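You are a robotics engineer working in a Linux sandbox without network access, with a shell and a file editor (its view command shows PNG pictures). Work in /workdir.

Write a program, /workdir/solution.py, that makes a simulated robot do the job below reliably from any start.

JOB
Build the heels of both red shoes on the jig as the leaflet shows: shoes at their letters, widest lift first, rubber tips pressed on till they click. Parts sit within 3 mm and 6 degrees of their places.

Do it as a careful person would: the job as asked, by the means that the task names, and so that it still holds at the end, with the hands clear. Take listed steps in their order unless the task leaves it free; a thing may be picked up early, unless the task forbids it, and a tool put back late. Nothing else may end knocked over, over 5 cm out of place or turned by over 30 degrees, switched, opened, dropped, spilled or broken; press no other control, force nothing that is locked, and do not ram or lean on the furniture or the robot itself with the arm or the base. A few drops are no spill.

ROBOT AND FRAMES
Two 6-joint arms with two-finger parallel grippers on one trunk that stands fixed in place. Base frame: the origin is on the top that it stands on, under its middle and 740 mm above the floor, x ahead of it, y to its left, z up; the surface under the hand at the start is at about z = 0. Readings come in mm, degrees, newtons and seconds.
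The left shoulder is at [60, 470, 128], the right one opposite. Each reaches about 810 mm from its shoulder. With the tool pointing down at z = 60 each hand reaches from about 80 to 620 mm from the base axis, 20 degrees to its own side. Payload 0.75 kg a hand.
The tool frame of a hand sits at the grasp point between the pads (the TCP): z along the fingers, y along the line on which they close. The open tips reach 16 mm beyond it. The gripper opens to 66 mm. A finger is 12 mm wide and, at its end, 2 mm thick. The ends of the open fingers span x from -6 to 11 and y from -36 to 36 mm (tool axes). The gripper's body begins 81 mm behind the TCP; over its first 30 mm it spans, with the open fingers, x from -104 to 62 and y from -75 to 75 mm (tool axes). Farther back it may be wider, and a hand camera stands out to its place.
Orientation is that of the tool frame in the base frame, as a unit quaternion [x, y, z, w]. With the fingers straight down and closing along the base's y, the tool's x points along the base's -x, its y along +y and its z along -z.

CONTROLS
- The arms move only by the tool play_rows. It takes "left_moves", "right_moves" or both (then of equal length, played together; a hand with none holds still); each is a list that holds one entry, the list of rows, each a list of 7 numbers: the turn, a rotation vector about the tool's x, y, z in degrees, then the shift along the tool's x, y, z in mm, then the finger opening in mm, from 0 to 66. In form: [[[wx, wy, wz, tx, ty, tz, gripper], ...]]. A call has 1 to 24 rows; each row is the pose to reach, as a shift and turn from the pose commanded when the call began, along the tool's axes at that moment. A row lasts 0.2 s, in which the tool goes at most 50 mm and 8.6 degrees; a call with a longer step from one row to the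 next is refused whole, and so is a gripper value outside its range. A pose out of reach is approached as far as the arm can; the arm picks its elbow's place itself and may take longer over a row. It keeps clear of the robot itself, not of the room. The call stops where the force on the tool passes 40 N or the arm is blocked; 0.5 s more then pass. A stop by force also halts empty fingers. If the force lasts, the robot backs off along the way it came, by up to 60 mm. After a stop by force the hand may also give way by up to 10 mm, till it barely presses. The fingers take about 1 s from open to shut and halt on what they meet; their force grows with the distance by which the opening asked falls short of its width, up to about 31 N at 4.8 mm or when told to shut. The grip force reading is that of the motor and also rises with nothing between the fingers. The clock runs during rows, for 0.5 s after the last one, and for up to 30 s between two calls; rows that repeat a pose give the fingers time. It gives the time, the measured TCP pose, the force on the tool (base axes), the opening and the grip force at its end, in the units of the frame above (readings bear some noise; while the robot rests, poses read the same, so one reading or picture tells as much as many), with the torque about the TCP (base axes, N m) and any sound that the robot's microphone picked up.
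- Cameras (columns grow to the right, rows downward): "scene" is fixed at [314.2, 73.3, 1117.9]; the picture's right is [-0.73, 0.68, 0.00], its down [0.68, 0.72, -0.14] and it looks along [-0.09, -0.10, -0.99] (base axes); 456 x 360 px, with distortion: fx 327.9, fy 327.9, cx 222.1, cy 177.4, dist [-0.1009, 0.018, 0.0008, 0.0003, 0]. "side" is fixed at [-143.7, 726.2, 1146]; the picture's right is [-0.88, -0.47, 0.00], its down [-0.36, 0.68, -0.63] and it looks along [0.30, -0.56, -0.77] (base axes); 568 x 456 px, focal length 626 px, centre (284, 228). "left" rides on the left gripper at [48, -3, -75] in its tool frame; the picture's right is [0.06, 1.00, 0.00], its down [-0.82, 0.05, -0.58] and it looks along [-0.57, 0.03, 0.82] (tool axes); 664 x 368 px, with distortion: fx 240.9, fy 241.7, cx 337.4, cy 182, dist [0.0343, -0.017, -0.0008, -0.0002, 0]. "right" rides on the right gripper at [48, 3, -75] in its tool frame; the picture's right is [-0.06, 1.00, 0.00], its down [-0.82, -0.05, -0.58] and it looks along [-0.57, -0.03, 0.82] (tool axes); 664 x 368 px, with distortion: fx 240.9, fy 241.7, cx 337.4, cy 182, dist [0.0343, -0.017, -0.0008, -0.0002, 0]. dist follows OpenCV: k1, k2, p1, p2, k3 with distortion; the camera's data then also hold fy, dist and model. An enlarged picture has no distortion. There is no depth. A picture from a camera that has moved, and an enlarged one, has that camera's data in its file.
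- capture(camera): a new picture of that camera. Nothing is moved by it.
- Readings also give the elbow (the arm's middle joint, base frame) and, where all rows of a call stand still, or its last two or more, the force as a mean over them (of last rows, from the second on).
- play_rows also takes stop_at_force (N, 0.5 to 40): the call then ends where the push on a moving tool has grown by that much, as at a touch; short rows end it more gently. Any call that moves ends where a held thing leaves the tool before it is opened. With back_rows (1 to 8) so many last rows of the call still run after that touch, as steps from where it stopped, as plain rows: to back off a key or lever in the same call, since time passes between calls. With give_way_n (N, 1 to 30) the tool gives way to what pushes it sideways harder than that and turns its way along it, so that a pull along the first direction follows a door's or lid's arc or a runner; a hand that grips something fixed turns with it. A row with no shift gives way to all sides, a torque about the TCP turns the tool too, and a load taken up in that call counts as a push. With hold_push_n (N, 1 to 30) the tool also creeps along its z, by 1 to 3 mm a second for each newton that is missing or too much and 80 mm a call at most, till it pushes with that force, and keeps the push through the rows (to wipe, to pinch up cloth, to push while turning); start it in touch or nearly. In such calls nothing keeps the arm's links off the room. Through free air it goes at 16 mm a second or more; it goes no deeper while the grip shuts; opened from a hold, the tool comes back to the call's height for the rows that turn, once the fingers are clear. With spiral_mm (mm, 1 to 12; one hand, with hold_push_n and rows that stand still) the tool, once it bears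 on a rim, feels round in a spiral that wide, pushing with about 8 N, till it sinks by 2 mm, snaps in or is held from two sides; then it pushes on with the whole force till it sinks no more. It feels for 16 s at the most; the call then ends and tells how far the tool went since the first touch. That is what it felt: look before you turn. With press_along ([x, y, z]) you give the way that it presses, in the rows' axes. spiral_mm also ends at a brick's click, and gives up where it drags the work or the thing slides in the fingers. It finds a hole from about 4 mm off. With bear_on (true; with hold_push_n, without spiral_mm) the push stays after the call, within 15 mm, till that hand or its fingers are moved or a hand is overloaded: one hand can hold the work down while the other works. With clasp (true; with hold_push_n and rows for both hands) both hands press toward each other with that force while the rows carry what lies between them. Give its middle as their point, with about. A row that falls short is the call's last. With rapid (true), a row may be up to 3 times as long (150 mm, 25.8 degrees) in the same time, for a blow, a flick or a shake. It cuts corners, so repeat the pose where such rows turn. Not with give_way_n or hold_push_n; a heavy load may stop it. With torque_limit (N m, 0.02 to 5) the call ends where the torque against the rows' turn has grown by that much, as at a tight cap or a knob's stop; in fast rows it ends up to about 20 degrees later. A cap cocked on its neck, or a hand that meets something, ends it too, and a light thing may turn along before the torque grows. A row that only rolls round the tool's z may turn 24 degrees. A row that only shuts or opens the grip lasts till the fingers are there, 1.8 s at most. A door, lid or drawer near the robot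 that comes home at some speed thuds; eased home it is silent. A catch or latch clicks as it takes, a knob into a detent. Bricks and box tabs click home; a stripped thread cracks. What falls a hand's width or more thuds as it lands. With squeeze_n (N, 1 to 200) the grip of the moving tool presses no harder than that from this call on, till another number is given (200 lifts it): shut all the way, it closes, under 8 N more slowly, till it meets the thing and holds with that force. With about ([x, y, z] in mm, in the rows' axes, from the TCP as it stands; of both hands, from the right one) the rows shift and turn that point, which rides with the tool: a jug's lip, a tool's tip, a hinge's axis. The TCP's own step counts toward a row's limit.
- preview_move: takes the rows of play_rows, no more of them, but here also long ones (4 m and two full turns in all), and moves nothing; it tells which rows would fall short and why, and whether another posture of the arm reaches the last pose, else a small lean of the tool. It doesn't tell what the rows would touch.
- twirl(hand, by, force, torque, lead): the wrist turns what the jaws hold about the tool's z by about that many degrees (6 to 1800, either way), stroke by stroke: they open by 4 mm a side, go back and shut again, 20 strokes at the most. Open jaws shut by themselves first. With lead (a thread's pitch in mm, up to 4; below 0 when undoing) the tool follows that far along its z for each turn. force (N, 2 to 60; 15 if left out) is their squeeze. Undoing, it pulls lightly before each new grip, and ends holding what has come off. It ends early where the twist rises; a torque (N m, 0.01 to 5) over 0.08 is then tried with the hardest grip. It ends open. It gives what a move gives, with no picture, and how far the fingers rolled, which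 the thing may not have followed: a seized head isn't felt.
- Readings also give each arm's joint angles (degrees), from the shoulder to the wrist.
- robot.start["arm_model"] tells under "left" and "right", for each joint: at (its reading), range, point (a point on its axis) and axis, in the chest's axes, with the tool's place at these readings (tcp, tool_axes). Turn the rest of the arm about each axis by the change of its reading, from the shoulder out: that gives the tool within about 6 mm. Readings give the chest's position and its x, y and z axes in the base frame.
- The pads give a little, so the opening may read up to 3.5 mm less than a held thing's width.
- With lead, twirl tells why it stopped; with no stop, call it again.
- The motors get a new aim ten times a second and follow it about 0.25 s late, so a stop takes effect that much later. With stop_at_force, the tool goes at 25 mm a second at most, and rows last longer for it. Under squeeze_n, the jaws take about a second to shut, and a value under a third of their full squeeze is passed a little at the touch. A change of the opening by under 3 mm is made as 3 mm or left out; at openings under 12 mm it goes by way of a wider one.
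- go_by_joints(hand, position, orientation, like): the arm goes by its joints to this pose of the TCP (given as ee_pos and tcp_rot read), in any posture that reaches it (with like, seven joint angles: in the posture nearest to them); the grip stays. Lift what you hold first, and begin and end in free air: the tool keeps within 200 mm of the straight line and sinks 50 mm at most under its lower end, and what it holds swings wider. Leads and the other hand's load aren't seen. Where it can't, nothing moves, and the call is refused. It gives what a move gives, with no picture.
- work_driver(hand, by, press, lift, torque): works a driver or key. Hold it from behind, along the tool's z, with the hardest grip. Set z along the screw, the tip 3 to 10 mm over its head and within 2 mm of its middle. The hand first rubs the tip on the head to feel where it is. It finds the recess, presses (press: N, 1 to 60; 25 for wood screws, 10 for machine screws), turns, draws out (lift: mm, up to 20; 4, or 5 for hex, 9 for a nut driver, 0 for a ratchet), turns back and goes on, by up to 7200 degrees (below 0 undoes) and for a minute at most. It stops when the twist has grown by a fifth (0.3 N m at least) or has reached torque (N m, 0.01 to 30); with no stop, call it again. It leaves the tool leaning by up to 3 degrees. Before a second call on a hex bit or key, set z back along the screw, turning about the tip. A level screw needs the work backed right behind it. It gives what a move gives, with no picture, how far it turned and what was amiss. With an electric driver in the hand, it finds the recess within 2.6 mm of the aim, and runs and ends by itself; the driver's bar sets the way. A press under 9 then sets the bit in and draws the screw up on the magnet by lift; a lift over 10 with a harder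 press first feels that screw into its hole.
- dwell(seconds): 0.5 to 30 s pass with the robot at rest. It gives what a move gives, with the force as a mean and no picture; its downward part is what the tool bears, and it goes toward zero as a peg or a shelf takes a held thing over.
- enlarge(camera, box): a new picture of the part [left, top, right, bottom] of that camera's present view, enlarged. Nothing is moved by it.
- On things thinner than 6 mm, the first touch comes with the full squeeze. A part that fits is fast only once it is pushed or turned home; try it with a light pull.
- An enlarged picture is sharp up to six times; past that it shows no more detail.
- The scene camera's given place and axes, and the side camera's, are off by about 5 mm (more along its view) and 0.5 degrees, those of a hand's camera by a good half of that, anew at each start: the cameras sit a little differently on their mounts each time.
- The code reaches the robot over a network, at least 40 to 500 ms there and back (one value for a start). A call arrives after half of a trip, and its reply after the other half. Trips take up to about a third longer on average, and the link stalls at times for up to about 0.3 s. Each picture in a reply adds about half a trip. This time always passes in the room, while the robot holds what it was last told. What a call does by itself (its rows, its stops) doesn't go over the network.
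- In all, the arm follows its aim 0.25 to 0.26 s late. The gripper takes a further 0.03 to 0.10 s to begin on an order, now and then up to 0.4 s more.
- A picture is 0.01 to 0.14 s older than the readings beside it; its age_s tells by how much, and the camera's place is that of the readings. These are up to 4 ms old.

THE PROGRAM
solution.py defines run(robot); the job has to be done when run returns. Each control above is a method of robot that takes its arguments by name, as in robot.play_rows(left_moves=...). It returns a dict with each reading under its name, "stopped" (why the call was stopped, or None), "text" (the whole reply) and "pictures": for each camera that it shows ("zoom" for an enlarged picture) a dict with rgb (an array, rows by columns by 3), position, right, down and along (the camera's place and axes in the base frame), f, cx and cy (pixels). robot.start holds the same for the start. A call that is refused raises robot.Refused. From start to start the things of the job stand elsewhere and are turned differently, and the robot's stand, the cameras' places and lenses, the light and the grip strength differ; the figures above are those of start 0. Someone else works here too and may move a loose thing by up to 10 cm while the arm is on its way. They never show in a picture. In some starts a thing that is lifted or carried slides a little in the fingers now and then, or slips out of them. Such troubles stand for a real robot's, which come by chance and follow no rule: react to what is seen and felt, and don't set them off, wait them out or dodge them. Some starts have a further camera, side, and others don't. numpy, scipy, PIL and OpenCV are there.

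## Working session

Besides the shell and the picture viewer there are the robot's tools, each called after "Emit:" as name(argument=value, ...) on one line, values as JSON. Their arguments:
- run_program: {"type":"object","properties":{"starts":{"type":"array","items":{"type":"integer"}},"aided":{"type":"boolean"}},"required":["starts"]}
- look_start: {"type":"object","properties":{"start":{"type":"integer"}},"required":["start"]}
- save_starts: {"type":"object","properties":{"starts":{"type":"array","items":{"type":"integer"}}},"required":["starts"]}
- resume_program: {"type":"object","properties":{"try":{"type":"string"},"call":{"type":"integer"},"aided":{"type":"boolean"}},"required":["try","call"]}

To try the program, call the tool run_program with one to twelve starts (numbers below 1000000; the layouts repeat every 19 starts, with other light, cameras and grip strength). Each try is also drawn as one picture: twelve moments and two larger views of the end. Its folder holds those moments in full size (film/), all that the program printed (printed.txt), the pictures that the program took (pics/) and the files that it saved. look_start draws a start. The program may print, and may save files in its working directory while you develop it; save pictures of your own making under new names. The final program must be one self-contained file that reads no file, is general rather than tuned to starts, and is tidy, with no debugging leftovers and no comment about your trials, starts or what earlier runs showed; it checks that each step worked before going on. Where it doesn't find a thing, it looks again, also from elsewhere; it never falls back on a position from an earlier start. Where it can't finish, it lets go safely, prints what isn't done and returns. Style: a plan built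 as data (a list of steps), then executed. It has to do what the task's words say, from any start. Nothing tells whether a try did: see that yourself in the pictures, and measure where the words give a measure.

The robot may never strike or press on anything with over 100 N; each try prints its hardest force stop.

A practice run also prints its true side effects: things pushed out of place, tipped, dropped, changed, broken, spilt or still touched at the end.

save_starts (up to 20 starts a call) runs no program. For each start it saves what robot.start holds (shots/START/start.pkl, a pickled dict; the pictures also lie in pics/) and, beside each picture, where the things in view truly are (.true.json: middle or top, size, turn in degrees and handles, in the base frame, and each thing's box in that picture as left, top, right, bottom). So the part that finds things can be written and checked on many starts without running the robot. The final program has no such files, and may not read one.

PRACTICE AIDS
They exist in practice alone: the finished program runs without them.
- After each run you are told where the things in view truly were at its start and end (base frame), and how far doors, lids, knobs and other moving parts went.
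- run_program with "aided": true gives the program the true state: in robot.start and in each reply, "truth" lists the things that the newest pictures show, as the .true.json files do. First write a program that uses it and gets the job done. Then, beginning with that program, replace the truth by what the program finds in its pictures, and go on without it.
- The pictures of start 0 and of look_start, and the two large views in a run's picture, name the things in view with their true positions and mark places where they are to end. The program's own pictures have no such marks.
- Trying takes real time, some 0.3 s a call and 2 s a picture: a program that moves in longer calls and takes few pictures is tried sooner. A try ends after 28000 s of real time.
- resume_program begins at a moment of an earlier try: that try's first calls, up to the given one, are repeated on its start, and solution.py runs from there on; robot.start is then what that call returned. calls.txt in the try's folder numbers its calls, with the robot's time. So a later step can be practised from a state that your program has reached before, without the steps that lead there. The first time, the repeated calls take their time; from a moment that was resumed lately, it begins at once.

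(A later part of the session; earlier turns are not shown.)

```bash
cd /workdir && wc -l src/*.py && cat src/a_geometry.py src/b_shapes.py
```

```text
  133 src/a_geometry.py
  226 src/b_shapes.py
  113 src/c_belief.py
  271 src/d_vision.py
  225 src/e_arm.py
  538 src/f_job.py
 1506 total
"""Builds the heels of both red shoes on the heeling jig.

Each hand works on the shoe and the parts of its own side. The hand cameras fit outline models of
the things to every picture, and one Kalman filter turns these fits into the poses of the things and
the errors of the arms. The job itself is the list PLAN at the end of the file.

Lengths are in mm, angles in degrees. A pose is a 4 x 4 matrix; a twist is a turn and a shift.
"""
from collections import namedtuple
from functools import cached_property

import cv2
import numpy as np
from numpy.linalg import inv, norm
from scipy.spatial import ConvexHull
from scipy.spatial.transform import Rotation

DEG = np.pi / 180
UP = np.array([0.0, 0.0, 1.0])
SIDES = {"right": -1, "left": 1}


class Setback(Exception):
    """A step did not work out."""


# ---------------------------------------------------------------- geometry

def compose(rotation, shift):
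    result = np.eye(4)
    result[:3, :3], result[:3, 3] = rotation, shift
    return result


def pose(x=0.0, y=0.0, z=0.0, yaw=0.0, pitch=0.0, roll=0.0):
    return compose(Rotation.from_euler("ZYX", [yaw, pitch, roll], degrees=True).as_matrix(), [x, y, z])


def hand_pose(x, y, z, lean=0.0, yaw=0.0):
    """The tool pointing down, its fingers leaning ahead by lean."""
    return pose(x, y, z, yaw, 180 - lean)


def raised(frame, height):
    return pose(z=height) @ frame


def backed(frame, distance):
    return frame @ pose(z=-distance)


def heading(frame):
    return np.arctan2(frame[1, 0], frame[0, 0]) / DEG


def levelled(frame):
    return pose(*frame[:3, 3], yaw=heading(frame))


def tilt(frame):
    return np.arccos(np.clip(frame[2, 2], -1, 1)) / DEG


def turn_of(frame):
    return Rotation.from_matrix(frame[:3, :3]).as_rotvec(degrees=True)


def turned(frames, vectors):
    return vectors @ np.swapaxes(frames[..., :3, :3], -1, -2)


def placed(frames, points):
    return turned(frames, points) + frames[..., None, :3, 3]


def unit(vectors):
    return vectors / (norm(vectors, axis=-1, keepdims=True) + 1e-12)


def skew(vectors):
    return np.cross(np.eye(3), vectors[..., None, :])


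def screw_terms(turns):
    """The rotation for these turns, and the matrix that takes a twist's shift to the pose's."""
    cross = skew(turns * DEG)
    square = cross @ cross
    angle = np.maximum(norm(turns, axis=-1) * DEG, 1e-4)[..., None, None]
    sine, versine = np.sin(angle) / angle, (1 - np.cos(angle)) / angle ** 2
    return (np.eye(3) + sine * cross + versine * square,
            np.eye(3) + versine * cross + (1 - sine) / angle ** 2 * square)


def exp(twists):
    rotation, sweep = screw_terms(twists[..., :3])
    result = np.zeros(twists.shape[:-1] + (4, 4))
    result[..., :3, :3], result[..., :3, 3:], result[..., 3, 3] = rotation, sweep @ twists[..., 3:, None], 1
    return result


def log(frame):
    turn = turn_of(frame)
    return np.r_[turn, np.linalg.solve(screw_terms(turn)[1], frame[:3, 3])]


def adjoint(frame):
    """Takes twists from the frame's axes to those of its parent."""
    result = np.zeros((6, 6))
    result[:3, :3] = result[3:, 3:] = frame[:3, :3]
    result[3:, :3] = DEG * skew(frame[:3, 3]) @ frame[:3, :3]
    return result


def offset(frame, goal, way=UP):
    """How far a pose is from its goal: across the given way, along it, and in degrees."""
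    shift = frame[:3, 3] - goal[:3, 3]
    return norm(np.cross(shift, way)), shift @ way, norm(turn_of(inv(frame) @ goal))


def stages(length):
    """Fractions of a way of this many steps, setting off and arriving gently."""
    steps = np.arange(int(np.ceil(length)) + 2)
    speeds = np.minimum(np.minimum(steps, steps[::-1]) * 0.35 + 0.35, 1)
    return np.cumsum(speeds) / speeds.sum()


def between(start, end, pace):
    """Poses on the straight way from start to end, at most pace apart."""
    turn, shift = turn_of(inv(start) @ end), end[:3, 3] - start[:3, 3]
    return [compose(start[:3, :3] @ Rotation.from_rotvec(turn * part, degrees=True).as_matrix(),
                    start[:3, 3] + shift * part) for part in stages(max(norm(shift) / pace, norm(turn) / 6))]


# ---------------------------------------------------------------- what the things look like

# Colours as log(red / green), log(green / blue) and brightness.
COLOURS = {"steel": (0.01, 0.0, 95), "wood": (0.10, 0.23, 210), "tan": (0.19, 0.30, 190),
           "red": (1.35, -0.05, 130), "brown": (0.38, 0.25, 110), "cream": (0.06, 0.14, 215),
           "orange": (0.50, 0.62, 175), "grey": (0.04, 0.01, 150), "black": (-0.05, -0.02, 42)}

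# The parts from the bottom up: colour, how far the top face reaches to the back and to the side of
# the middle between its two holes, and by how much the bottom face is larger.
PARTS = {"brown lift": ("brown", 28.8, 26.5, 1.03), "cream lift": ("cream", 27.2, 24.75, 1.03),
         "orange lift": ("orange", 25.55, 22.95, 1.035), "grey lift": ("grey", 23.95, 21.15, 1.035),
         "rubber tip": ("black", 22.7, 20.05, 1.0)}
TIP = "rubber tip"
HALF_HEEL = np.array([[-1, -0.912, -0.807, -0.605, -0.308, 0.088, 0.88], [0.311, 0.54, 0.68, 0.828, 0.938, 1, 0.972]])
# Where the ribs of a tip's tread lie, and their half lengths.
RIBS = {-14: 11, -7: 15, 0: 16, 7: 16, 14: 16}
LAYER = 7.0
PIN_X, PIN_HEIGHT = 10.0, 32.5

# The left sole, from the heel seat between the pins: x, its two borders in y, and its height.
SOLE = np.array([
    [-29.8, 8.75, -8.75, 0], [-27.6, 14.5, -14.5, 0], [-24.0, 19.4, -19.5, 0], [-18.8, 22.9, -23.0, 0],
    [-11.8, 25.4, -25.5, 0], [-3.8, 27.3, -27.5, 0], [4.2, 27.8, -28.0, 0], [14.2, 27.5, -27.7, 0],
    [24.2, 26.8, -27.7, 0], [34.2, 25.6, -28.2, 0.5], [44.2, 24.6, -29.3, 2.7], [54.2, 23.7, -30.4, 6.6],
    [64.2, 23.0, -30.7, 12.0], [74.2, 24.4, -31.7, 17.1], [84.2, 28.0, -34.2, 22.7], [94.2, 32.0, -36.5, 27.8],
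    [104.2, 35.7, -38.0, 31.5], [114.2, 39.3, -39.7, 33.7], [124.2, 41.3, -40.0, 34.2], [134.2, 41.5, -38.7, 34.2],
    [146.2, 41.1, -36.7, 34.2], [158.2, 39.9, -34.2, 34.2], [170.2, 37.6, -30.4, 34.2], [182.2, 34.6, -26.1, 34.2],
    [190.2, 32.2, -22.9, 34.2], [196.8, 24.4, -15.2, 34.2]])
SOLE_THICKNESS = 3.5
# Along the shoe: the far side of the last, and where the red upper ends.
CREST = ([-30, -20, -8, 40, 70, 85, 100, 115, 150, 185, 197], [-20, -70, -80, -78, -61, -45, -27, -14, -3, 5, 15])
TOPLINE = ([-30, 0, 40, 60, 95, 115, 197], [-55, -58, -47, -37, -12, -8, 15])
SHOE_MIDDLE = pose(70, 0, -15)
SEAT_ON_JIG, SEAT_ON_BOARD = (-84.0, 52.0, 112.0), (-83.0, -87.4, 96.0)

# Borders of the letters as (up, right) in letter heights, with the paint on their left.
LETTERS = {
    "left": [[(0, 0), (0, 0.76), (0.15, 0.76), (0.15, 0.2), (1, 0.2), (1, 0), (0, 0)]],
    "right": [[(0.73, 0.85), (0.88, 0.79), (1, 0.59), (1, 0), (0, 0), (0, 0.2), (0.385, 0.2), (0.385, 0.455),
               (0, 0.69), (0, 0.925), (0.38, 0.635)],
              [(0.535, 0.53), (0.535, 0.2), (0.83, 0.2), (0.83, 0.53)]],
}


def outline(x, left, right, z):
    """A closed outline, counter-clockwise from above, from the two borders of a face."""
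    x, left, right, z = np.broadcast_arrays(x, left, right, z)
    return np.r_[np.c_[x, right, z], np.c_[x, left, z][::-1]].astype(float)


def circle(x, y, z, radius, corners=12):
    angles = (np.arange(corners) + 0.5) * 2 * np.pi / corners
    return np.c_[x + radius * np.cos(angles), y + radius * np.sin(angles), np.full(corners, z)]


class Shape:
    """Samples of a thing's edges and colours, and the convex solids with which it hides others.

    An edge shows where just one of the two faces that meet in it is turned to the camera. A top
    rim also shows as a crease where the wall under it looks wide enough. A plain shape is of one
    colour, which lies on the left of its edges.
    """

    def __init__(self, spacing, plain=False):
        self.spacing, self.plain = spacing, plain
        self.samples, self.solids, self.patches = [], [], []

    def edge(self, start, end, face, other_face, painted=False, wall=0.0, spacing=None):
        length = norm(end - start)
        count = max(1, round(length / (spacing or self.spacing)))
        for part in (np.arange(count) + 0.5) / count:
            self.samples.append(np.r_[start + (end - start) * part, unit(end - start), face, other_face,
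                                      painted, wall, length / count])

    def prism(self, top, bottom, rims=True, corners=False, solid=True):
        ahead = np.roll(top, -1, axis=0) - top
        walls = unit(np.cross(ahead, top - bottom))
        for i in range(len(top)):
            j = (i + 1) % len(top)
            if rims:
                lid = unit(np.cross([ahead[i, 0], 0, ahead[i, 2]], [0, ahead[i, 0], 0]) + 1e-6 * UP)
                self.edge(top[i], top[j], lid, walls[i], wall=norm(top[i] - bottom[i]))
                self.edge(bottom[i], bottom[j], -lid, walls[i])
            if corners:
                self.edge(top[i], bottom[i], walls[i - 1], walls[i])
        if solid:
            self.solid(np.r_[top, bottom])

    def paint(self, border, spacing):
        """The border of a dark mark on a level face; the mark lies on its left."""
        for start, end in zip(border, border[1:]):
            self.edge(start, end, UP, -UP, painted=True, spacing=spacing)

    def letter(self, side, x, y, z, height):
        for border in LETTERS[side]:
            self.paint(np.array([(x + up * height, y - right * height, z) for up, right in border]), height / 5)

    def solid(self, points):
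        self.solids.append(np.unique(ConvexHull(points).equations.round(3), axis=0))

    def patch(self, colour, points, facing=UP, weight=1.0):
        """Points that have this colour, or with a negative weight points that lack it."""
        self.patches.append((colour, points, np.broadcast_to(facing, points.shape), weight / len(points)))

    def finished(self):
        table = np.array(self.samples)
        self.points, self.along, self.face, self.other_face = np.split(table[:, :12], 4, axis=1)
        self.painted, self.wall, self.length = table[:, 12] > 0, table[:, 13], table[:, 14]
        return self


def plate_shape(half_x, half_y, top, bevel, colour):
    shape = Shape(spacing=9)
    shape.prism(outline([-half_x, half_x], half_y, -half_y, top),
                outline([bevel - half_x, half_x - bevel], half_y - bevel, bevel - half_y, 0))
    ring = circle(0, 0, 0, 1, 24)
    ring *= [half_x, half_y, 0] / abs(ring).max(axis=1, keepdims=True)
    shape.patch(colour, np.r_[ring * 0.9, ring[::3] * 0.5] + top * UP)
    shape.patch(colour, ring * 1.12, weight=-0.6)
    return shape


def jig_shape():
    top = 9.5
    shape = plate_shape(120, 99.8, top, 1.1, "steel")
    for sign in SIDES.values():
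        x, y = SEAT_ON_JIG[0] + PIN_X, sign * SEAT_ON_JIG[1]
        shape.prism(circle(x, y, 31.5, 11), circle(x, y, top, 11), corners=True)
        shape.prism(circle(x, y, 51, 4), circle(x, y, 32, 4), rims=False, corners=True)
        middle, half = sign * np.array([54.5, 54]), np.array([28.1, 23.5])
        rest = outline([68.7, 101.8], middle + half, middle - half, 116)
        shape.prism(rest, rest - 107 * UP, rims=False, corners=True)
    shape.letter("left", -15.5, 63.8, top, 32.4)
    shape.letter("left", -114.35, 59.9, top, 21)
    shape.letter("right", -15.15, -38.85, top, 31.7)
    shape.letter("right", -114.1, -43.5, top, 20.5)
    return shape.finished()


def board_shape(side):
    shape = plate_shape(125.2, 135.3, 7.8, 0.4, "wood")
    middle = SIDES[side] * SEAT_ON_BOARD[1]
    post = outline([66, 105], middle + 29, middle - 29, 102)
    shape.solid(np.r_[post, post - 94 * UP])
    peg = circle(SEAT_ON_BOARD[0] + PIN_X, middle, 34, 5)
    shape.solid(np.r_[peg, peg - 26 * UP])
    return shape.finished()


def shoe_shape(side):
    shape = Shape(spacing=5)
    x, left, right, z = SOLE.T
    if side == "right":
        left, right = -right, -left
    sole = outline(x, left, right, z)
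    shape.prism(sole, sole - SOLE_THICKNESS * UP, solid=False)
    for pin in (-PIN_X, PIN_X):
        shape.prism(circle(pin, 0, PIN_HEIGHT - 3, 2.55), circle(pin, 0, 3, 2.55), rims=False, corners=True)
    shape.letter(side, 133.65, {"left": 11.25, "right": 8.5}[side], 34.2, 25.5)
    crest, topline = (np.c_[sole[:, :2] * [1, width], np.interp(sole[:, 0], *line)]
                      for width, line in ((0.3, CREST), (0.8, TOPLINE)))
    for start, end in ((-30, 35), (34, 65), (64, 115), (114, 198)):
        piece = (sole[:, 0] > start) & (sole[:, 0] < end)
        shape.solid(np.r_[sole[piece], topline[piece], crest[piece]])
    shape.patch("tan", outline(x, left - 8, right + 8, z)[3::2])
    sideways = unit(sole * [0, 1, 0])
    for depth in (0.3, 0.8):
        shape.patch("red", (sole + depth * (topline - sole))[1::2], facing=sideways[1::2], weight=0.6)
    around = np.r_[sole[::3] + 12 * UP, crest[::3] * [1.08, 1, 1] - 8 * UP]
    shape.patch("red", around, facing=unit(around * [0, 1, 0]), weight=-0.6)
    return shape.finished()


def part_shape(name):
    shape = Shape(spacing=4, plain=True)
    colour, length, width, flare = PARTS[name]
    x, y = HALF_HEEL * [[length], [width]]
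    top = outline(x, y, -y, LAYER)
    shape.prism(top, top * [flare, flare, 0])
    if name == TIP:
        for middle, half in RIBS.items():
            rib = outline([middle - 1.22, middle + 1.22], half, -half, LAYER + 0.3)
            shape.paint(rib[[0, 3, 2, 1, 0]], 10)
    else:
        for hole in (-PIN_X, PIN_X):
            rim = circle(hole, 0, LAYER, 2.88, 10)
            for start, end in zip(rim, np.roll(rim, 1, axis=0)):
                shape.edge(start, end, UP, -UP)
    shape.patch(colour, top * [0.75, 0.75, 1])
    shape.patch(colour, top * [1.35, 1.35, 0.5], weight=-0.5)
    return shape.finished()


def finger_lines(sign, opening):
    """The line along a finger that borders it in its camera's picture: outer side, tip, inner side."""
    line = np.array([[12.25, 11.56, -5], [8.2, 0.98, 17], [8.2, 0, 16.7], [-1.9, -0.1, 16.7], [-17.06, 4.1, -25]])
    return (line + [0, opening / 2, 0]) * [1, sign, 1]


def hand_points():
    """Points that fill the open gripper, from blocks given as (x, y, z) of two corners of each end."""
    blocks = [((-3, 33, 16), (9, 36, 16), (-34, 35, -50), (30, 64, -50)),
              ((-34, 35, -50), (30, 64, -50), (-30, 40, -73), (30, 64, -73)),
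              ((-30, 0, -73), (30, 78, -73), (-30, 0, -98), (30, 78, -98)),
              ((40, 0, -72), (62, 15, -72), (40, 0, -90), (62, 15, -90)),
              ((-112, 0, -95), (-40, 25, -95), (-112, 0, -135), (-40, 25, -135)),
              ((-40, 0, -110), (40, 40, -110), (-45, 0, -240), (45, 45, -240))]
    points = []
    for near, far, back_near, back_far in np.array(blocks, float):
        pitch = 8 - near[2] / 20
        for part in np.linspace(0, 1, int((near[2] - back_near[2]) / pitch) + 2):
            low, high = near + part * (back_near - near), far + part * (back_far - far)
            points += [(x, y, low[2]) for x in np.linspace(low[0], high[0], int((high[0] - low[0]) / pitch) + 2)
                       for y in np.linspace(low[1], high[1], int((high[1] - low[1]) / pitch) + 2)]
    return np.r_[points, np.multiply(points, [1, -1, 1])]


def finger_shape(opening):
    shape = Shape(spacing=2.5)
    for sign in (1, -1):
        line = finger_lines(sign, opening)
        for i in (0, 2, 3):
            shape.edge(line[i], line[i + 1], -UP, UP)
    return shape.finished()
```

```bash
cd /workdir && cat src/c_belief.py src/d_vision.py
```

```text
# ---------------------------------------------------------------- what is known, and how well

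def spread(tip, yaw, across, height):
    """Standard deviations of a pose's six errors."""
    return np.array([tip, tip, yaw, across, across, height], float)


class Belief:
    """One Gaussian over the errors of all poses and joint offsets, six numbers for each."""

    def __init__(self):
        self.blocks, self.cov = [], np.zeros((0, 0))

    def add(self, block, deviations):
        block.belief, block.at = self, slice(len(self.cov), len(self.cov) + 6)
        self.blocks.append(block)
        self.cov = np.pad(self.cov, (0, 6))
        self.loosen(block, deviations)
        return block

    def loosen(self, block, deviations, keep=1.0, about=None):
        """Makes a block less certain; about is the pose, in its frame, in whose axes it may have moved."""
        root = np.diag(deviations) if about is None else adjoint(about) * deviations
        self.cov[block.at] *= keep
        self.cov[:, block.at] *= keep
        self.cov[block.at, block.at] += root @ root.T

    def absorb(self, relation, measured, information, pull):
        """Takes in a fitted pose; relation() gives that pose as believed, with its Jacobian."""
        before = [block.value for block in self.blocks]
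        change = np.zeros(len(self.cov))
        for _ in range(6):
            believed, jacobian = relation()
            miss = log(believed @ inv(measured)) - jacobian @ change
            if np.any(change) and norm(miss + jacobian @ change - expected) < 0.02:
                break
            cross = self.cov @ jacobian.T
            gain = cross @ inv(np.eye(6) + information @ jacobian @ cross)
            change = gain @ (pull - information @ miss)
            expected = miss + jacobian @ change
            for block, value in zip(self.blocks, before):
                block.value = block.moved(value, change[block.at])
        self.cov -= gain @ information @ cross.T
        self.cov = (self.cov + self.cov.T) / 2


class Offsets:
    """By how much an arm's joints stand off their readings."""

    def __init__(self):
        self.value = np.zeros(6)

    @staticmethod
    def moved(value, change):
        return value + change


class Frame:
    """An uncertain pose, given in its parent's frame, or in the room's if it has none."""

    def __init__(self, value, parent=None):
        self.value, self.parent = value, parent

    @staticmethod
    def moved(value, change):
        return value @ exp(change)

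    def state(self):
        """The pose in the room, and the Jacobian of its twist over the belief's errors."""
        base, jacobian = self.parent.state() if self.parent else (np.eye(4), np.zeros((6, len(self.belief.cov))))
        own = base @ self.value
        jacobian[:, self.at] += adjoint(own)
        return own, jacobian

    @property
    def pose(self):
        return self.parent.pose @ self.value if self.parent else self.value

    def seen_from(self, other):
        (own, jacobian), (base, base_jacobian) = self.state(), other.state()
        return inv(base) @ own, adjoint(inv(base)) @ (jacobian - base_jacobian)

    def hand_to(self, parent):
        """Lets the frame ride on another parent from now on."""
        own, jacobian = self.seen_from(parent) if parent else self.state()
        mix = np.eye(len(self.belief.cov))
        mix[self.at] = adjoint(inv(own)) @ jacobian
        self.belief.cov = mix @ self.belief.cov @ mix.T
        self.value, self.parent = own, parent


class Thing(Frame):
    """Something that can be seen; its place is where it belongs, as another thing and a pose on that."""

    def __init__(self, name, shape, parent=None, landmark=False):
        super().__init__(np.eye(4), parent)
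        self.name, self.shape, self.landmark, self.found = name, shape, landmark, False
        self.middle, self.place = np.eye(4), None

    @property
    def pivot(self):
        """The pose about which the thing moves by chance: the tool's if it is held, else its middle."""
        return inv(self.value) if isinstance(self.parent, Arm) else self.middle

    def loosen(self, deviations, keep=1.0):
        self.belief.loosen(self, deviations, keep, self.pivot)

    def suppose(self, value, deviations, parent=None):
        """Forgets where the thing was and starts from a guess."""
        self.value, self.parent = value, parent
        self.loosen(deviations, keep=0)


# ---------------------------------------------------------------- seeing

Fit = namedtuple("Fit", "pose information pull support count surprise colour")
STILL = np.zeros(6)


def sample(image, places):
    places = places.astype(np.float32)
    return cv2.remap(image, places[..., 0], places[..., 1], cv2.INTER_LINEAR, borderMode=cv2.BORDER_REPLICATE)


class Picture:
    """A hand camera's picture, with the part that the fingers hide masked out."""

    BINS = 8

    def __init__(self, data, camera, fingers, opening):
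        self.camera = camera
        self.rgb = cv2.GaussianBlur(data["rgb"].astype(np.float32), (0, 0), 0.7)
        self.focal = np.array([data["f"], data.get("fy", data["f"])])
        self.centre = np.array([data["cx"], data["cy"]]) - 0.5
        self.distortion = data.get("dist", np.zeros(5))
        self.height, self.width = self.rgb.shape[:2]
        self.whole = np.pad(np.ones((self.height - 8, self.width - 8), np.uint8), 4)
        self.free = self.whole.copy()
        to_camera = inv(camera.pose) @ fingers.pose
        for sign, border in ((-1, -2000), (1, 2000)):
            outer, *tip, inner = self.project(placed(to_camera, finger_lines(sign, opening)))
            shoulder = tip[0] + (outer - tip[0]) * 1.8
            foot = tip[-1] + (inner - tip[-1]) * 4
            corners = np.int32([(border, shoulder[1] - 40), shoulder, *tip, foot, (border, foot[1])])
            cv2.fillPoly(self.free, [corners], 0)
        self.free = cv2.erode(self.free, np.ones((9, 9), np.uint8))
        self.likeness = {}

    def project(self, points):
        """Pixels of points given in the camera's axes."""
        depth = np.maximum(points[..., 2], 1e-3)
        x, y = points[..., 0] / depth, points[..., 1] / depth
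        k1, k2, p1, p2, k3 = self.distortion
        r2 = np.minimum(x * x + y * y, 3.0)
        gain = 1 + r2 * (k1 + r2 * (k2 + r2 * k3))
        return np.stack([x * gain + 2 * p1 * x * y + p2 * (r2 + 2 * x * x),
                         y * gain + 2 * p2 * x * y + p1 * (r2 + 2 * y * y)], axis=-1) * self.focal + self.centre

    def cells(self, pixels):
        """Rows and columns of pixels; those outside fall on the masked border."""
        return (np.clip(pixels[..., 1] + 0.5, 0, self.height - 1).astype(int),
                np.clip(pixels[..., 0] + 0.5, 0, self.width - 1).astype(int))

    @cached_property
    def gradient(self):
        """The gradient of the channel that changes most, relative to the brightness."""
        level = self.rgb.mean(axis=2, keepdims=True) + 40
        dx, dy = (cv2.Sobel(self.rgb, -1, *order, scale=1 / 8) / level for order in ((1, 0), (0, 1)))
        channel = (dx * dx + dy * dy).argmax(axis=2)[..., None]
        return tuple(np.take_along_axis(part, channel, 2)[..., 0] for part in (dx, dy))

    @cached_property
    def faint(self):
        """The weakest gradient that stands out from the grain."""
        return max(0.012, 2.2 * np.median(np.hypot(*self.gradient)[self.free > 0]))

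    @cached_property
    def edge_distance(self):
        """For each direction, how far each pixel is from an edge that runs that way."""
        dx, dy = self.gradient
        scale = 100 / self.faint
        edges = cv2.Canny(*(np.int16(np.clip(part * scale, -9000, 9000)) for part in (dx, dy)), 110, 220, L2gradient=True)
        direction = np.arctan2(dy, dx) / np.pi * self.BINS
        return np.array([cv2.distanceTransform(
            np.uint8(~((edges > 0) & (abs((direction - k + self.BINS / 2) % self.BINS - self.BINS / 2) < 0.9))),
            cv2.DIST_L2, 3) for k in range(self.BINS)])

    @cached_property
    def logs(self):
        return np.log(cv2.GaussianBlur(self.rgb, (0, 0), 1.2) + 8)

    def colour(self, name):
        """How much each pixel is like the named colour, from 0 to 1."""
        if name not in self.likeness:
            logs, (warm, yellow, level) = self.logs, COLOURS[name]
            leeway = 0.075 + 0.17 * np.hypot(warm, yellow)
            miss = (((logs[..., 0] - logs[..., 1] - warm) ** 2 + (logs[..., 1] - logs[..., 2] - yellow) ** 2) / leeway ** 2
                    + ((logs.max(axis=2) - np.log(level + 8)) / 0.5) ** 2)
            self.likeness[name] = 1 / (1 + (miss / 3.5) ** 2)
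        return self.likeness[name]

    def edges(self, shape, frames, chosen=slice(None)):
        """The shape's edge samples: places before the camera, pixels, normals and whether they face it."""
        points, along = placed(frames, shape.points[chosen]), turned(frames, shape.along[chosen])
        eye = -np.einsum("...ji,...j->...i", frames[..., :3, :3], frames[..., :3, 3])
        sight = eye[..., None, :] - shape.points[chosen]
        sight /= (sight * sight).sum(axis=-1, keepdims=True) ** 0.5
        one, other = ((sight * faces[chosen]).sum(axis=-1) for faces in (shape.face, shape.other_face))
        crease = (one > 0) & (other * shape.wall[chosen] * self.focal[0] > 2.2 * points[..., 2])
        facing = np.where(shape.painted[chosen], one > 0.2, (one * other < 0) | crease)
        run = along[..., :2] * points[..., 2:] - points[..., :2] * along[..., 2:]
        return points, self.project(points), unit(run[..., ::-1] * [-1, 1]), facing & (points[..., 2] > 20)

    def tint(self, shape, frame):
        """The colour that a plain shape shows at this pose, as logarithms."""
        if shape.plain:
            pixels = self.project(placed(frame, shape.patches[0][1]))
            shown = self.free[self.cells(pixels)] > 0
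            if shown.any():
                return np.median(np.log(self.rgb[self.cells(pixels[shown])] + 8), axis=0)
        return None

    def nearest_edges(self, pixels, normals, painted, reach, tint):
        """How far along each normal the best edge lies, and how strong it is."""
        steps = np.arange(-np.ceil(reach) - 2, np.ceil(reach) + 2.1, 0.5)
        line = pixels[:, None] + steps[:, None] * normals[:, None]
        aside = (normals[:, ::-1] * [1, -1])[:, None]
        profile = sum(sample(self.rgb, line + k * aside) for k in (-1, 0, 1)) / 3
        slope = profile[:, 4:-2] - profile[:, 2:-4]
        strength = np.where(painted[:, None], np.maximum(slope.mean(axis=2), 0), np.sqrt((slope ** 2).mean(axis=2)))
        before, here, after = strength[:, :-2], strength[:, 1:-1], strength[:, 2:]
        contrast = here / (profile[:, 4:-4].mean(axis=2) + 40) * ((here >= before) & (here > after))
        if tint is not None:
            inside = np.log(profile[:, :-8] + 8) - tint
            contrast *= np.hypot(inside.std(axis=2) / 0.16, (inside.mean(axis=2) + 0.12) / 0.7) < 1
        best = (np.sqrt(contrast) * np.exp(-0.5 * (steps[4:-4] / (0.7 * reach)) ** 2)).argmax(axis=1)
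        before, here, after, contrast = (part[np.arange(len(best)), best] for part in (before, here, after, contrast))
        return steps[4:-4][best] + np.clip(0.25 * (before - after) / (before + after - 2 * here - 1e-9), -.3, .3), contrast

    def leverage(self, points, normals):
        """How the edges move along their normals with a twist in the camera's axes."""
        slope = np.c_[normals, -(normals * points[:, :2]).sum(axis=1) / points[:, 2]] * self.focal[0] / points[:, 2:]
        return np.c_[np.cross(points, slope) * DEG, slope]

    def colour_score(self, shape, frames):
        total = 0
        for name, points, facing, weight in shape.patches:
            seen = placed(frames, points)
            cells = self.cells(self.project(seen))
            shown = self.free[cells] * ((turned(frames, facing) * seen).sum(axis=-1) < 0)
            total = total + weight * ((self.colour(name)[cells] - 0.4) * shown).sum(axis=-1)
        return total

    def blob_score(self, shape, frames):
        """How much a plain shape stands out at these poses: of its colour within, and of another around."""
        (name, inner, *_), (_, outer, *_) = shape.patches
        within, around = (self.cells(self.project(placed(frames, points))) for points in (inner, outer))
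        contrast = norm(self.logs[around] - np.median(self.logs[within], axis=1, keepdims=True), axis=2)
        return ((self.colour(name)[within] * self.free[within]).mean(axis=1) - 0.25) * np.tanh(contrast / 0.12).mean(axis=1)

    def score(self, shape, frames, slack, mask):
        """How well the shape matches at each of these poses, give or take slack pixels."""
        chosen = slice(None, None, 1 + len(shape.points) // (130 if slack > 3 else 260))
        _, pixels, normals, facing = self.edges(shape, frames, chosen)
        cells = self.cells(pixels)
        direction = np.rint(np.arctan2(normals[..., 1], normals[..., 0]) / np.pi * self.BINS).astype(int) % self.BINS
        match = np.maximum(1 - self.edge_distance[(direction, *cells)] / (2 * slack), 0)
        edges = ((match - 0.25) * facing * mask[cells]).sum(axis=-1) / (facing.sum(axis=-1) + 1)
        return edges + 0.6 * self.colour_score(shape, frames)


def hidden(points, eye, solids):
    """Which points lie in or behind one of these convex solids, seen from the eye."""
    result = np.zeros(len(points), bool)
    for planes in solids:
        outside = points @ planes[:, :3].T + planes[:, 3]
        gap = outside.max(axis=1, keepdims=True)
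        margin = np.clip(gap - 1, -1.5, 1.5)
        start, end = eye @ planes[:, :3].T + planes[:, 3] - margin, outside - margin
        crossing = start / (start - end + 1e-9)
        enter = np.where(start > end, crossing, 0).max(axis=1)
        leave = np.where(start < end, crossing, 1).min(axis=1)
        result |= (enter < leave) | (gap[:, 0] < -1.5)
    return result


class Sighting:
    """The attempt to see one thing in one picture, supposing that it may have moved by some leeway."""

    def __init__(self, picture, thing, others, leeway=STILL):
        self.picture, self.thing, self.shape, self.leeway = picture, thing, thing.shape, leeway
        self.mask = picture.free if self.shape.solids else picture.whole
        self.blockers = [(inv(other.pose) @ picture.camera.pose, other.shape.solids)
                         for other in others if other is not thing and other.found]
        self.expected, jacobian = self.relation()
        root = adjoint(self.expected @ thing.pivot) * leeway
        self.cov = jacobian @ thing.belief.cov @ jacobian.T + root @ root.T + 1e-6 * np.eye(6)

    def relation(self):
        return self.thing.seen_from(self.picture.camera)

    def visible(self, frame):
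        points, pixels, _, facing = self.picture.edges(self.shape, frame)
        shown = np.flatnonzero(facing & (self.mask[self.picture.cells(pixels)] > 0))
        for to_other, solids in [(inv(frame), self.shape.solids)] + self.blockers:
            shown = shown[~hidden(placed(to_other, points[shown]), to_other[:3, 3], solids)]
        return shown

    def doubt(self, shown):
        """By how many pixels these edges may lie off their expected places, and their leverage."""
        points, _, normals, _ = self.picture.edges(self.shape, self.expected, shown)
        leverage = self.picture.leverage(points, normals)
        return np.sqrt(np.percentile((leverage @ self.cov * leverage).sum(axis=1), 85)), leverage

    def search(self, random, doubt, leverage):
        """The best matching pose among those that the belief allows, by a narrowing random search."""
        stiffness, prior = leverage.T @ leverage / len(leverage), inv(self.cov)
        slack = np.clip(doubt / 3, 2, 12)
        twists = random.multivariate_normal(np.zeros(6), 1.5 * self.cov, int(np.clip(60 * doubt ** 1.3, 400, 6000)))
        for _ in range(4 + int(2 * np.log2(slack))):
            scores = (self.picture.score(self.shape, exp(twists) @ self.expected, slack, self.mask)
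                      - 0.004 * (twists @ prior * twists).sum(axis=1))
            best = twists[np.argsort(-scores)[:30]]
            step = inv(prior + stiffness * (2.5 / slack) ** 2)
            twists = np.r_[best, np.repeat(best, 12, axis=0) + random.multivariate_normal(np.zeros(6), step, 360)]
            slack = max(1.5, slack * 0.72)
        return exp(best[0]) @ self.expected

    def fit(self, frame, reach):
        """Draws the shape's edges onto those of the picture, from this pose on."""
        picture, prior = self.picture, inv(self.cov)
        for round_ in range(7):
            if round_ in (0, 3):
                shown, tint = self.visible(frame), picture.tint(self.shape, frame)
            if len(shown) < 6:
                return None
            points, pixels, normals, _ = picture.edges(self.shape, frame, shown)
            scale = picture.focal[0] / points[:, 2]
            offsets, contrast = picture.nearest_edges(pixels, normals, self.shape.painted[shown], reach, tint)
            variance = 0.3 ** 2 + (0.15 * scale) ** 2 + (0.6 * picture.faint / (contrast + 1e-6)) ** 2
            share = np.minimum(self.shape.length[shown] * scale / 10, 1) * (contrast > 0.7 * picture.faint)
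            leverage, step = picture.leverage(points, normals), np.zeros(6)
            strayed = log(frame @ inv(self.expected))
            for _ in range(3):
                left = offsets - leverage @ step
                weights = share / variance / (1 + left ** 2 / (2 * variance + (reach - 1.5) ** 2 / 4))
                information = leverage.T @ (leverage * weights[:, None])
                step = np.linalg.solve(information + prior, leverage.T @ (weights * offsets) - prior @ strayed)
            frame, reach = exp(step) @ frame, max(1.5, reach * 0.7)
        left, strayed = offsets - leverage @ step, strayed + step
        agree = (abs(left) < 0.7 + 0.25 * scale) & (contrast > picture.faint)
        return Fit(frame, information, leverage.T @ (weights * left), agree.mean(), len(shown),
                   strayed @ prior @ strayed, picture.colour_score(self.shape, frame))

    def attempt(self, random, wanted):
        """The thing's fit, or None if too little of it is in view to judge."""
        shown = self.visible(self.expected)
        if len(shown) < 12:
            return None
        doubt, leverage = self.doubt(shown)
        if doubt > 2.5 and not wanted and len(shown) < 45:
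            return None
        fit = self.fit(self.expected, np.clip(2.5 * doubt, 2, 6)) if doubt < 4 or self.thing.found else None
        if doubt > 1.5 and not (fit and fit.support > 0.85):
            other = self.fit(self.search(random, doubt, leverage), 3)
            fit = max(filter(None, (fit, other)), key=merit, default=None)
        return fit

    def accept(self, fit):
        noise = np.diag(np.square(spread(0.04, 0.04, 0.1, 0.1)))
        damping = inv(np.eye(6) + fit.information @ noise)
        self.thing.loosen(self.leeway)
        self.thing.belief.absorb(self.relation, fit.pose, damping @ fit.information, damping @ fit.pull)
        self.thing.found = True


def merit(fit):
    return fit.support * fit.count / (fit.count + 10) + 0.3 * fit.colour - 0.003 * fit.surprise


def credible(fit):
    return fit is not None and fit.support > 0.5 + 2 / fit.count and fit.surprise < 45
```

```bash
cd /workdir && cat src/e_arm.py
```

```text
# ---------------------------------------------------------------- the arms

JOINTS = [0, 1, 3, 4, 5, 6]
OPEN = 66.0
FINGER_REACH = 16.7
# Where the two corners of a fingertip lie on the tool's x.
FINGERTIP = (-1.9, 8.2)
# How far the joints may stand off their readings: for good, and changing with the posture.
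BIAS = np.array([2.0, 2.0, 2.0, 3.0, 3.0, 3.0])
FLEX = np.array([0.15, 0.25, 0.3, 0.25, 0.3, 0.25])
# Each joint comes up to a precise pose from this far off, so that its friction is the same every time.
# The shoulder always comes from above; the others come the way that they will go on.
RUN_UP = np.array([0.8, -2.2, -1.5, 1.0, 1.3, 1.5])
EITHER_WAY = np.array([True, False, True, True, True, True])
# How far shoulder and elbow give way, in degrees for each N m.
COMPLIANCE = np.array([0, 0.7, 0.55, 0, 0, 0])


class Arm:
    """One arm: its readings, the pose last commanded, and the frames that truly ride on it."""

    def __init__(self, robot, side, belief):
        self.robot, self.side, self.belief = robot, side, belief
        start, model = robot.start, robot.start["arm_model"][side]
        chest = compose(np.transpose(start["chest axes"]), start["chest position"])
        axes, points = unit(np.array(model["axis"])[JOINTS]), np.array(model["point"])[JOINTS]
        self.screws = np.c_[axes, DEG * np.cross(points, axes)] @ adjoint(chest).T
        self.home = chest @ compose(Rotation.from_matrix(np.transpose(model["tool_axes"])).as_matrix(), model["tcp"])
        self.home_angles = np.array(model["at"])[JOINTS]
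        self.limits = np.array(model["range"])[JOINTS].T + [[2], [-2]]
        self.limits[0, 2] += 5
        self.stand = belief.add(Frame(np.eye(4)), spread(0.15, 0.1, 2, 2))
        self.bias, self.flex = belief.add(Offsets(), BIAS), belief.add(Offsets(), FLEX)
        self.angles = self.home_angles
        self.note(start)
        self.lens = inv(self.reading) @ self.camera_reading(start["pictures"][side])
        self.camera = belief.add(Frame(self.lens, self), spread(0.4, 0.4, 2.5, 2.5))
        self.fingers = belief.add(Thing(f"{side} fingers", finger_shape(OPEN), self), spread(0.3, 0.3, 0.6, 0.6))
        self.aim, self.grip, self.load, self.sounds = self.reading, OPEN, None, ""
        self.lag, self.slack, self.wound, self.visited = np.zeros(6), np.zeros(6), RUN_UP, self.angles

    # ------------------------------------------------------------ kinematics

    def forward(self, angles):
        """The tool's pose at these joint angles, and its Jacobian."""
        frame, columns = np.eye(4), []
        for screw, link in zip(self.screws, exp(self.screws * (angles - self.home_angles)[:, None])):
            columns.append(adjoint(frame) @ screw)
            frame = frame @ link
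        return frame @ self.home, np.transpose(columns)

    def inverse(self, goal, angles):
        """The joint angles that come closest to the goal, the tool's place counting before its lean."""
        for _ in range(40):
            frame, jacobian = self.forward(angles)
            jacobian, miss = adjoint(inv(frame)) @ jacobian, log(inv(frame) @ goal)
            step = np.linalg.solve(jacobian.T @ jacobian + 0.02 * np.eye(6), jacobian.T @ miss)
            free = (angles + step > self.limits[0]) & (angles + step < self.limits[1])
            if not free.all():
                step[~free] = (np.clip(angles + step, *self.limits) - angles)[~free]
                step[free] = np.linalg.lstsq(jacobian[:, free], miss - jacobian[:, ~free] @ step[~free], rcond=None)[0]
            angles = np.clip(angles + step / max(1, abs(step).max() / 15), *self.limits)
            if abs(step).max() < 0.003:
                break
        return angles

    def posture(self, goal):
        """The joint readings at which the tool truly stands at the goal, and by how much it falls short."""
        offsets, goal = self.bias.value + self.flex.value, inv(self.stand.pose) @ goal
        results = []
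        for seed in [self.angles + offsets] + [np.r_[self.home_angles[:3], 0, 90, roll] for roll in (0, -120, 120)]:
            angles = self.inverse(goal, seed)
            results.append((angles - offsets, norm(log(inv(goal) @ self.forward(angles)[0])) + 99 * (angles[4] < 8)))
            if results[-1][1] < 0.1:
                break
        return min(results, key=lambda result: round(result[1]))

    def angles_for(self, goal):
        return self.posture(goal)[0]

    def state(self):
        stand, jacobian = self.stand.state()
        frame, columns = self.forward(self.angles + self.bias.value + self.flex.value)
        jacobian[:, self.bias.at] = jacobian[:, self.flex.at] = adjoint(stand) @ columns
        return stand @ frame @ self.remainder, jacobian

    @property
    def pose(self):
        return self.state()[0]

    # ------------------------------------------------------------ readings

    @staticmethod
    def camera_reading(data):
        axes = np.transpose([data["right"], data["down"], data["along"]])
        return compose(Rotation.from_matrix(axes).as_matrix(), data["position"])

    def set_reading(self, reading, rough_angles):
        angles = self.inverse(reading, rough_angles)
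        keep = np.exp(-0.5 * (norm(angles - self.angles) / 35) ** 2)
        self.flex.value = self.flex.value * keep
        self.belief.loosen(self.flex, FLEX * np.sqrt(1.003 - keep ** 2), keep)
        self.reading, self.angles = reading, angles
        self.remainder = inv(self.forward(angles)[0]) @ reading

    def note(self, reply):
        read = {key.removeprefix(self.side + "_"): value for key, value in reply.items()}
        self.set_reading(compose(Rotation.from_quat(read["tcp_rot"]).as_matrix(), read["ee_pos"]),
                         np.array(read["joint angles"])[JOINTS])
        self.width, self.force, self.reply = read["width"], np.array(read["contact_force"]), reply

    def photograph(self):
        data = self.robot.capture(camera=self.side)["pictures"][self.side]
        self.set_reading(self.camera_reading(data) @ inv(self.lens), self.angles)
        return Picture(data, self.camera, self.fingers, self.width)

    def trail(self):
        """How far the joints are behind their command."""
        return np.clip(self.inverse(self.aim, self.angles) - self.angles, -12, 12)

    # ------------------------------------------------------------ moving

    def aim_at(self, angles):
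        return self.forward(np.clip(angles + self.lag, *self.limits))[0]

    def play(self, aims):
        """Commands these poses in turn."""
        for first in range(0, len(aims), 24):
            steps = [inv(self.aim) @ aim for aim in aims[first:first + 24]]
            rows = [[*turn_of(step).tolist(), *step[:3, 3].tolist(), self.grip] for step in steps]
            try:
                self.note(self.robot.play_rows(**{f"{self.side}_moves": [rows]}))
            except self.robot.Refused as refusal:
                raise Setback(f"a move of the {self.side} arm was refused: {refusal}") from None
            self.aim = self.reading if self.reply["stopped"] else self.aim @ steps[-1]
            self.sounds += str(self.reply.get("heard") or "")
            if self.load and self.width < 25:
                thing = self.let_go()
                thing.found = False
                raise Setback(f"the {thing.name} is not in the fingers")
            if self.reply["stopped"]:
                raise Setback(f"the {self.side} arm was {self.reply['stopped']}")

    def let_go(self, parent=None):
        thing, self.load = self.load, None
        thing.hand_to(parent)
        return thing

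    def route(self, postures, pace):
        """Commands that lead through these postures: straight, or joint by joint where the wrist swings far."""
        aims, last = [self.aim], self.angles
        for angles in postures:
            if abs(angles - last)[3:].max() < 60:
                aims += between(aims[-1], self.aim_at(angles), pace)
            else:
                for part in stages(abs(angles - last).max() / 4):
                    aim = self.aim_at(last + part * (angles - last))
                    short = offset(aims[-1], aim)[2] < 8 and norm((aim - aims[-1])[:3, 3]) < 45
                    aims += [aim] if short else between(aims[-1], aim, pace)
            last = angles
        return aims[1:]

    def move(self, *goals, pace=36.0):
        """Takes the tool through these true poses."""
        self.play(self.route([self.angles_for(goal) for goal in goals], pace))

    def approach(self, goal, away=UP, via=(), pace=36.0):
        """Brings the tool to the goal from the side away, with its joints' friction taken up."""
        angles = self.angles_for(goal)
        leaving = self.angles_for(pose(*10 * away) @ goal) - angles
        run_up = np.where(EITHER_WAY & (leaving * RUN_UP < -0.1 * RUN_UP ** 2), -RUN_UP, RUN_UP)
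        self.lag += (np.sign(self.wound) - np.sign(run_up)) * self.slack / 2
        self.wound, again = run_up, abs(angles - self.visited).max() < 3 and (run_up == self.wound).all()
        aims = self.route([self.angles_for(way) for way in via] + [angles + run_up], pace)
        self.play(aims + [self.aim_at(angles + run_up * part) for part in (1, 0.7, 0.45, 0.25, 0.1, 0, 0)])
        self.lag += (self.trail() - self.lag) * (0.6 if again else 1)
        self.visited = angles

    def gauge_friction(self):
        """Measures how much command each joint swallows when it turns back."""
        self.approach(self.pose)
        self.play(between(self.aim, self.aim_at(self.angles + 1.5 * self.wound), 15))
        self.slack = np.minimum(abs(self.trail() - self.lag), abs(RUN_UP))

    def advance(self, goal, away=UP, extra=0.0):
        """Goes on to the goal, pushing by up to extra beyond it; gives how far the tool stays short of it."""
        end = self.aim_at(self.angles_for(goal))
        self.play(between(self.aim, end, 5) + [end])
        while (short := offset(self.pose, goal, away)[1]) > 0.8 and extra > 0:
            push = min(short + 0.3, extra)
            extra -= push
            self.play([pose(*-push * part * away) @ self.aim for part in (0.5, 1, 1)])
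        return short

    def effort(self, force):
        """The further command with which the joints pull the tool straight up with this force."""
        frame, jacobian = self.forward(self.angles)
        return force * COMPLIANCE * (adjoint(pose(*-frame[:3, 3])) @ jacobian)[5] / DEG / 1000

    def push(self, forces, done):
        """Pushes straight down with each of these forces in turn till done(), and eases off again."""
        start = self.aim
        angles = self.inverse(start, self.angles)
        for force in forces:
            aim = self.forward(angles - self.effort(force))[0]
            self.play(between(self.aim, aim, 6) + [aim])
            if done():
                break
        self.play(between(self.aim, start, 12))

    def rise(self, height, weight=0.0, pace=14.0):
        """Goes straight up, making up for the joints' friction and for a new load of this weight."""
        here = self.pose
        angles = self.angles_for(raised(here, height))
        way = np.sign(self.angles_for(raised(here, 10)) - self.angles_for(here))
        turning = (way * self.wound > 0) & (abs(angles - self.angles) > 0.7)
        extra = np.where(turning, way * self.slack, 0) + self.effort(weight)
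        first = self.aim_at(self.angles + extra)
        self.play(between(self.aim, first, 15) + between(first, self.aim_at(angles + extra), pace))

        self.grip = opening
        self.play([self.aim])
```

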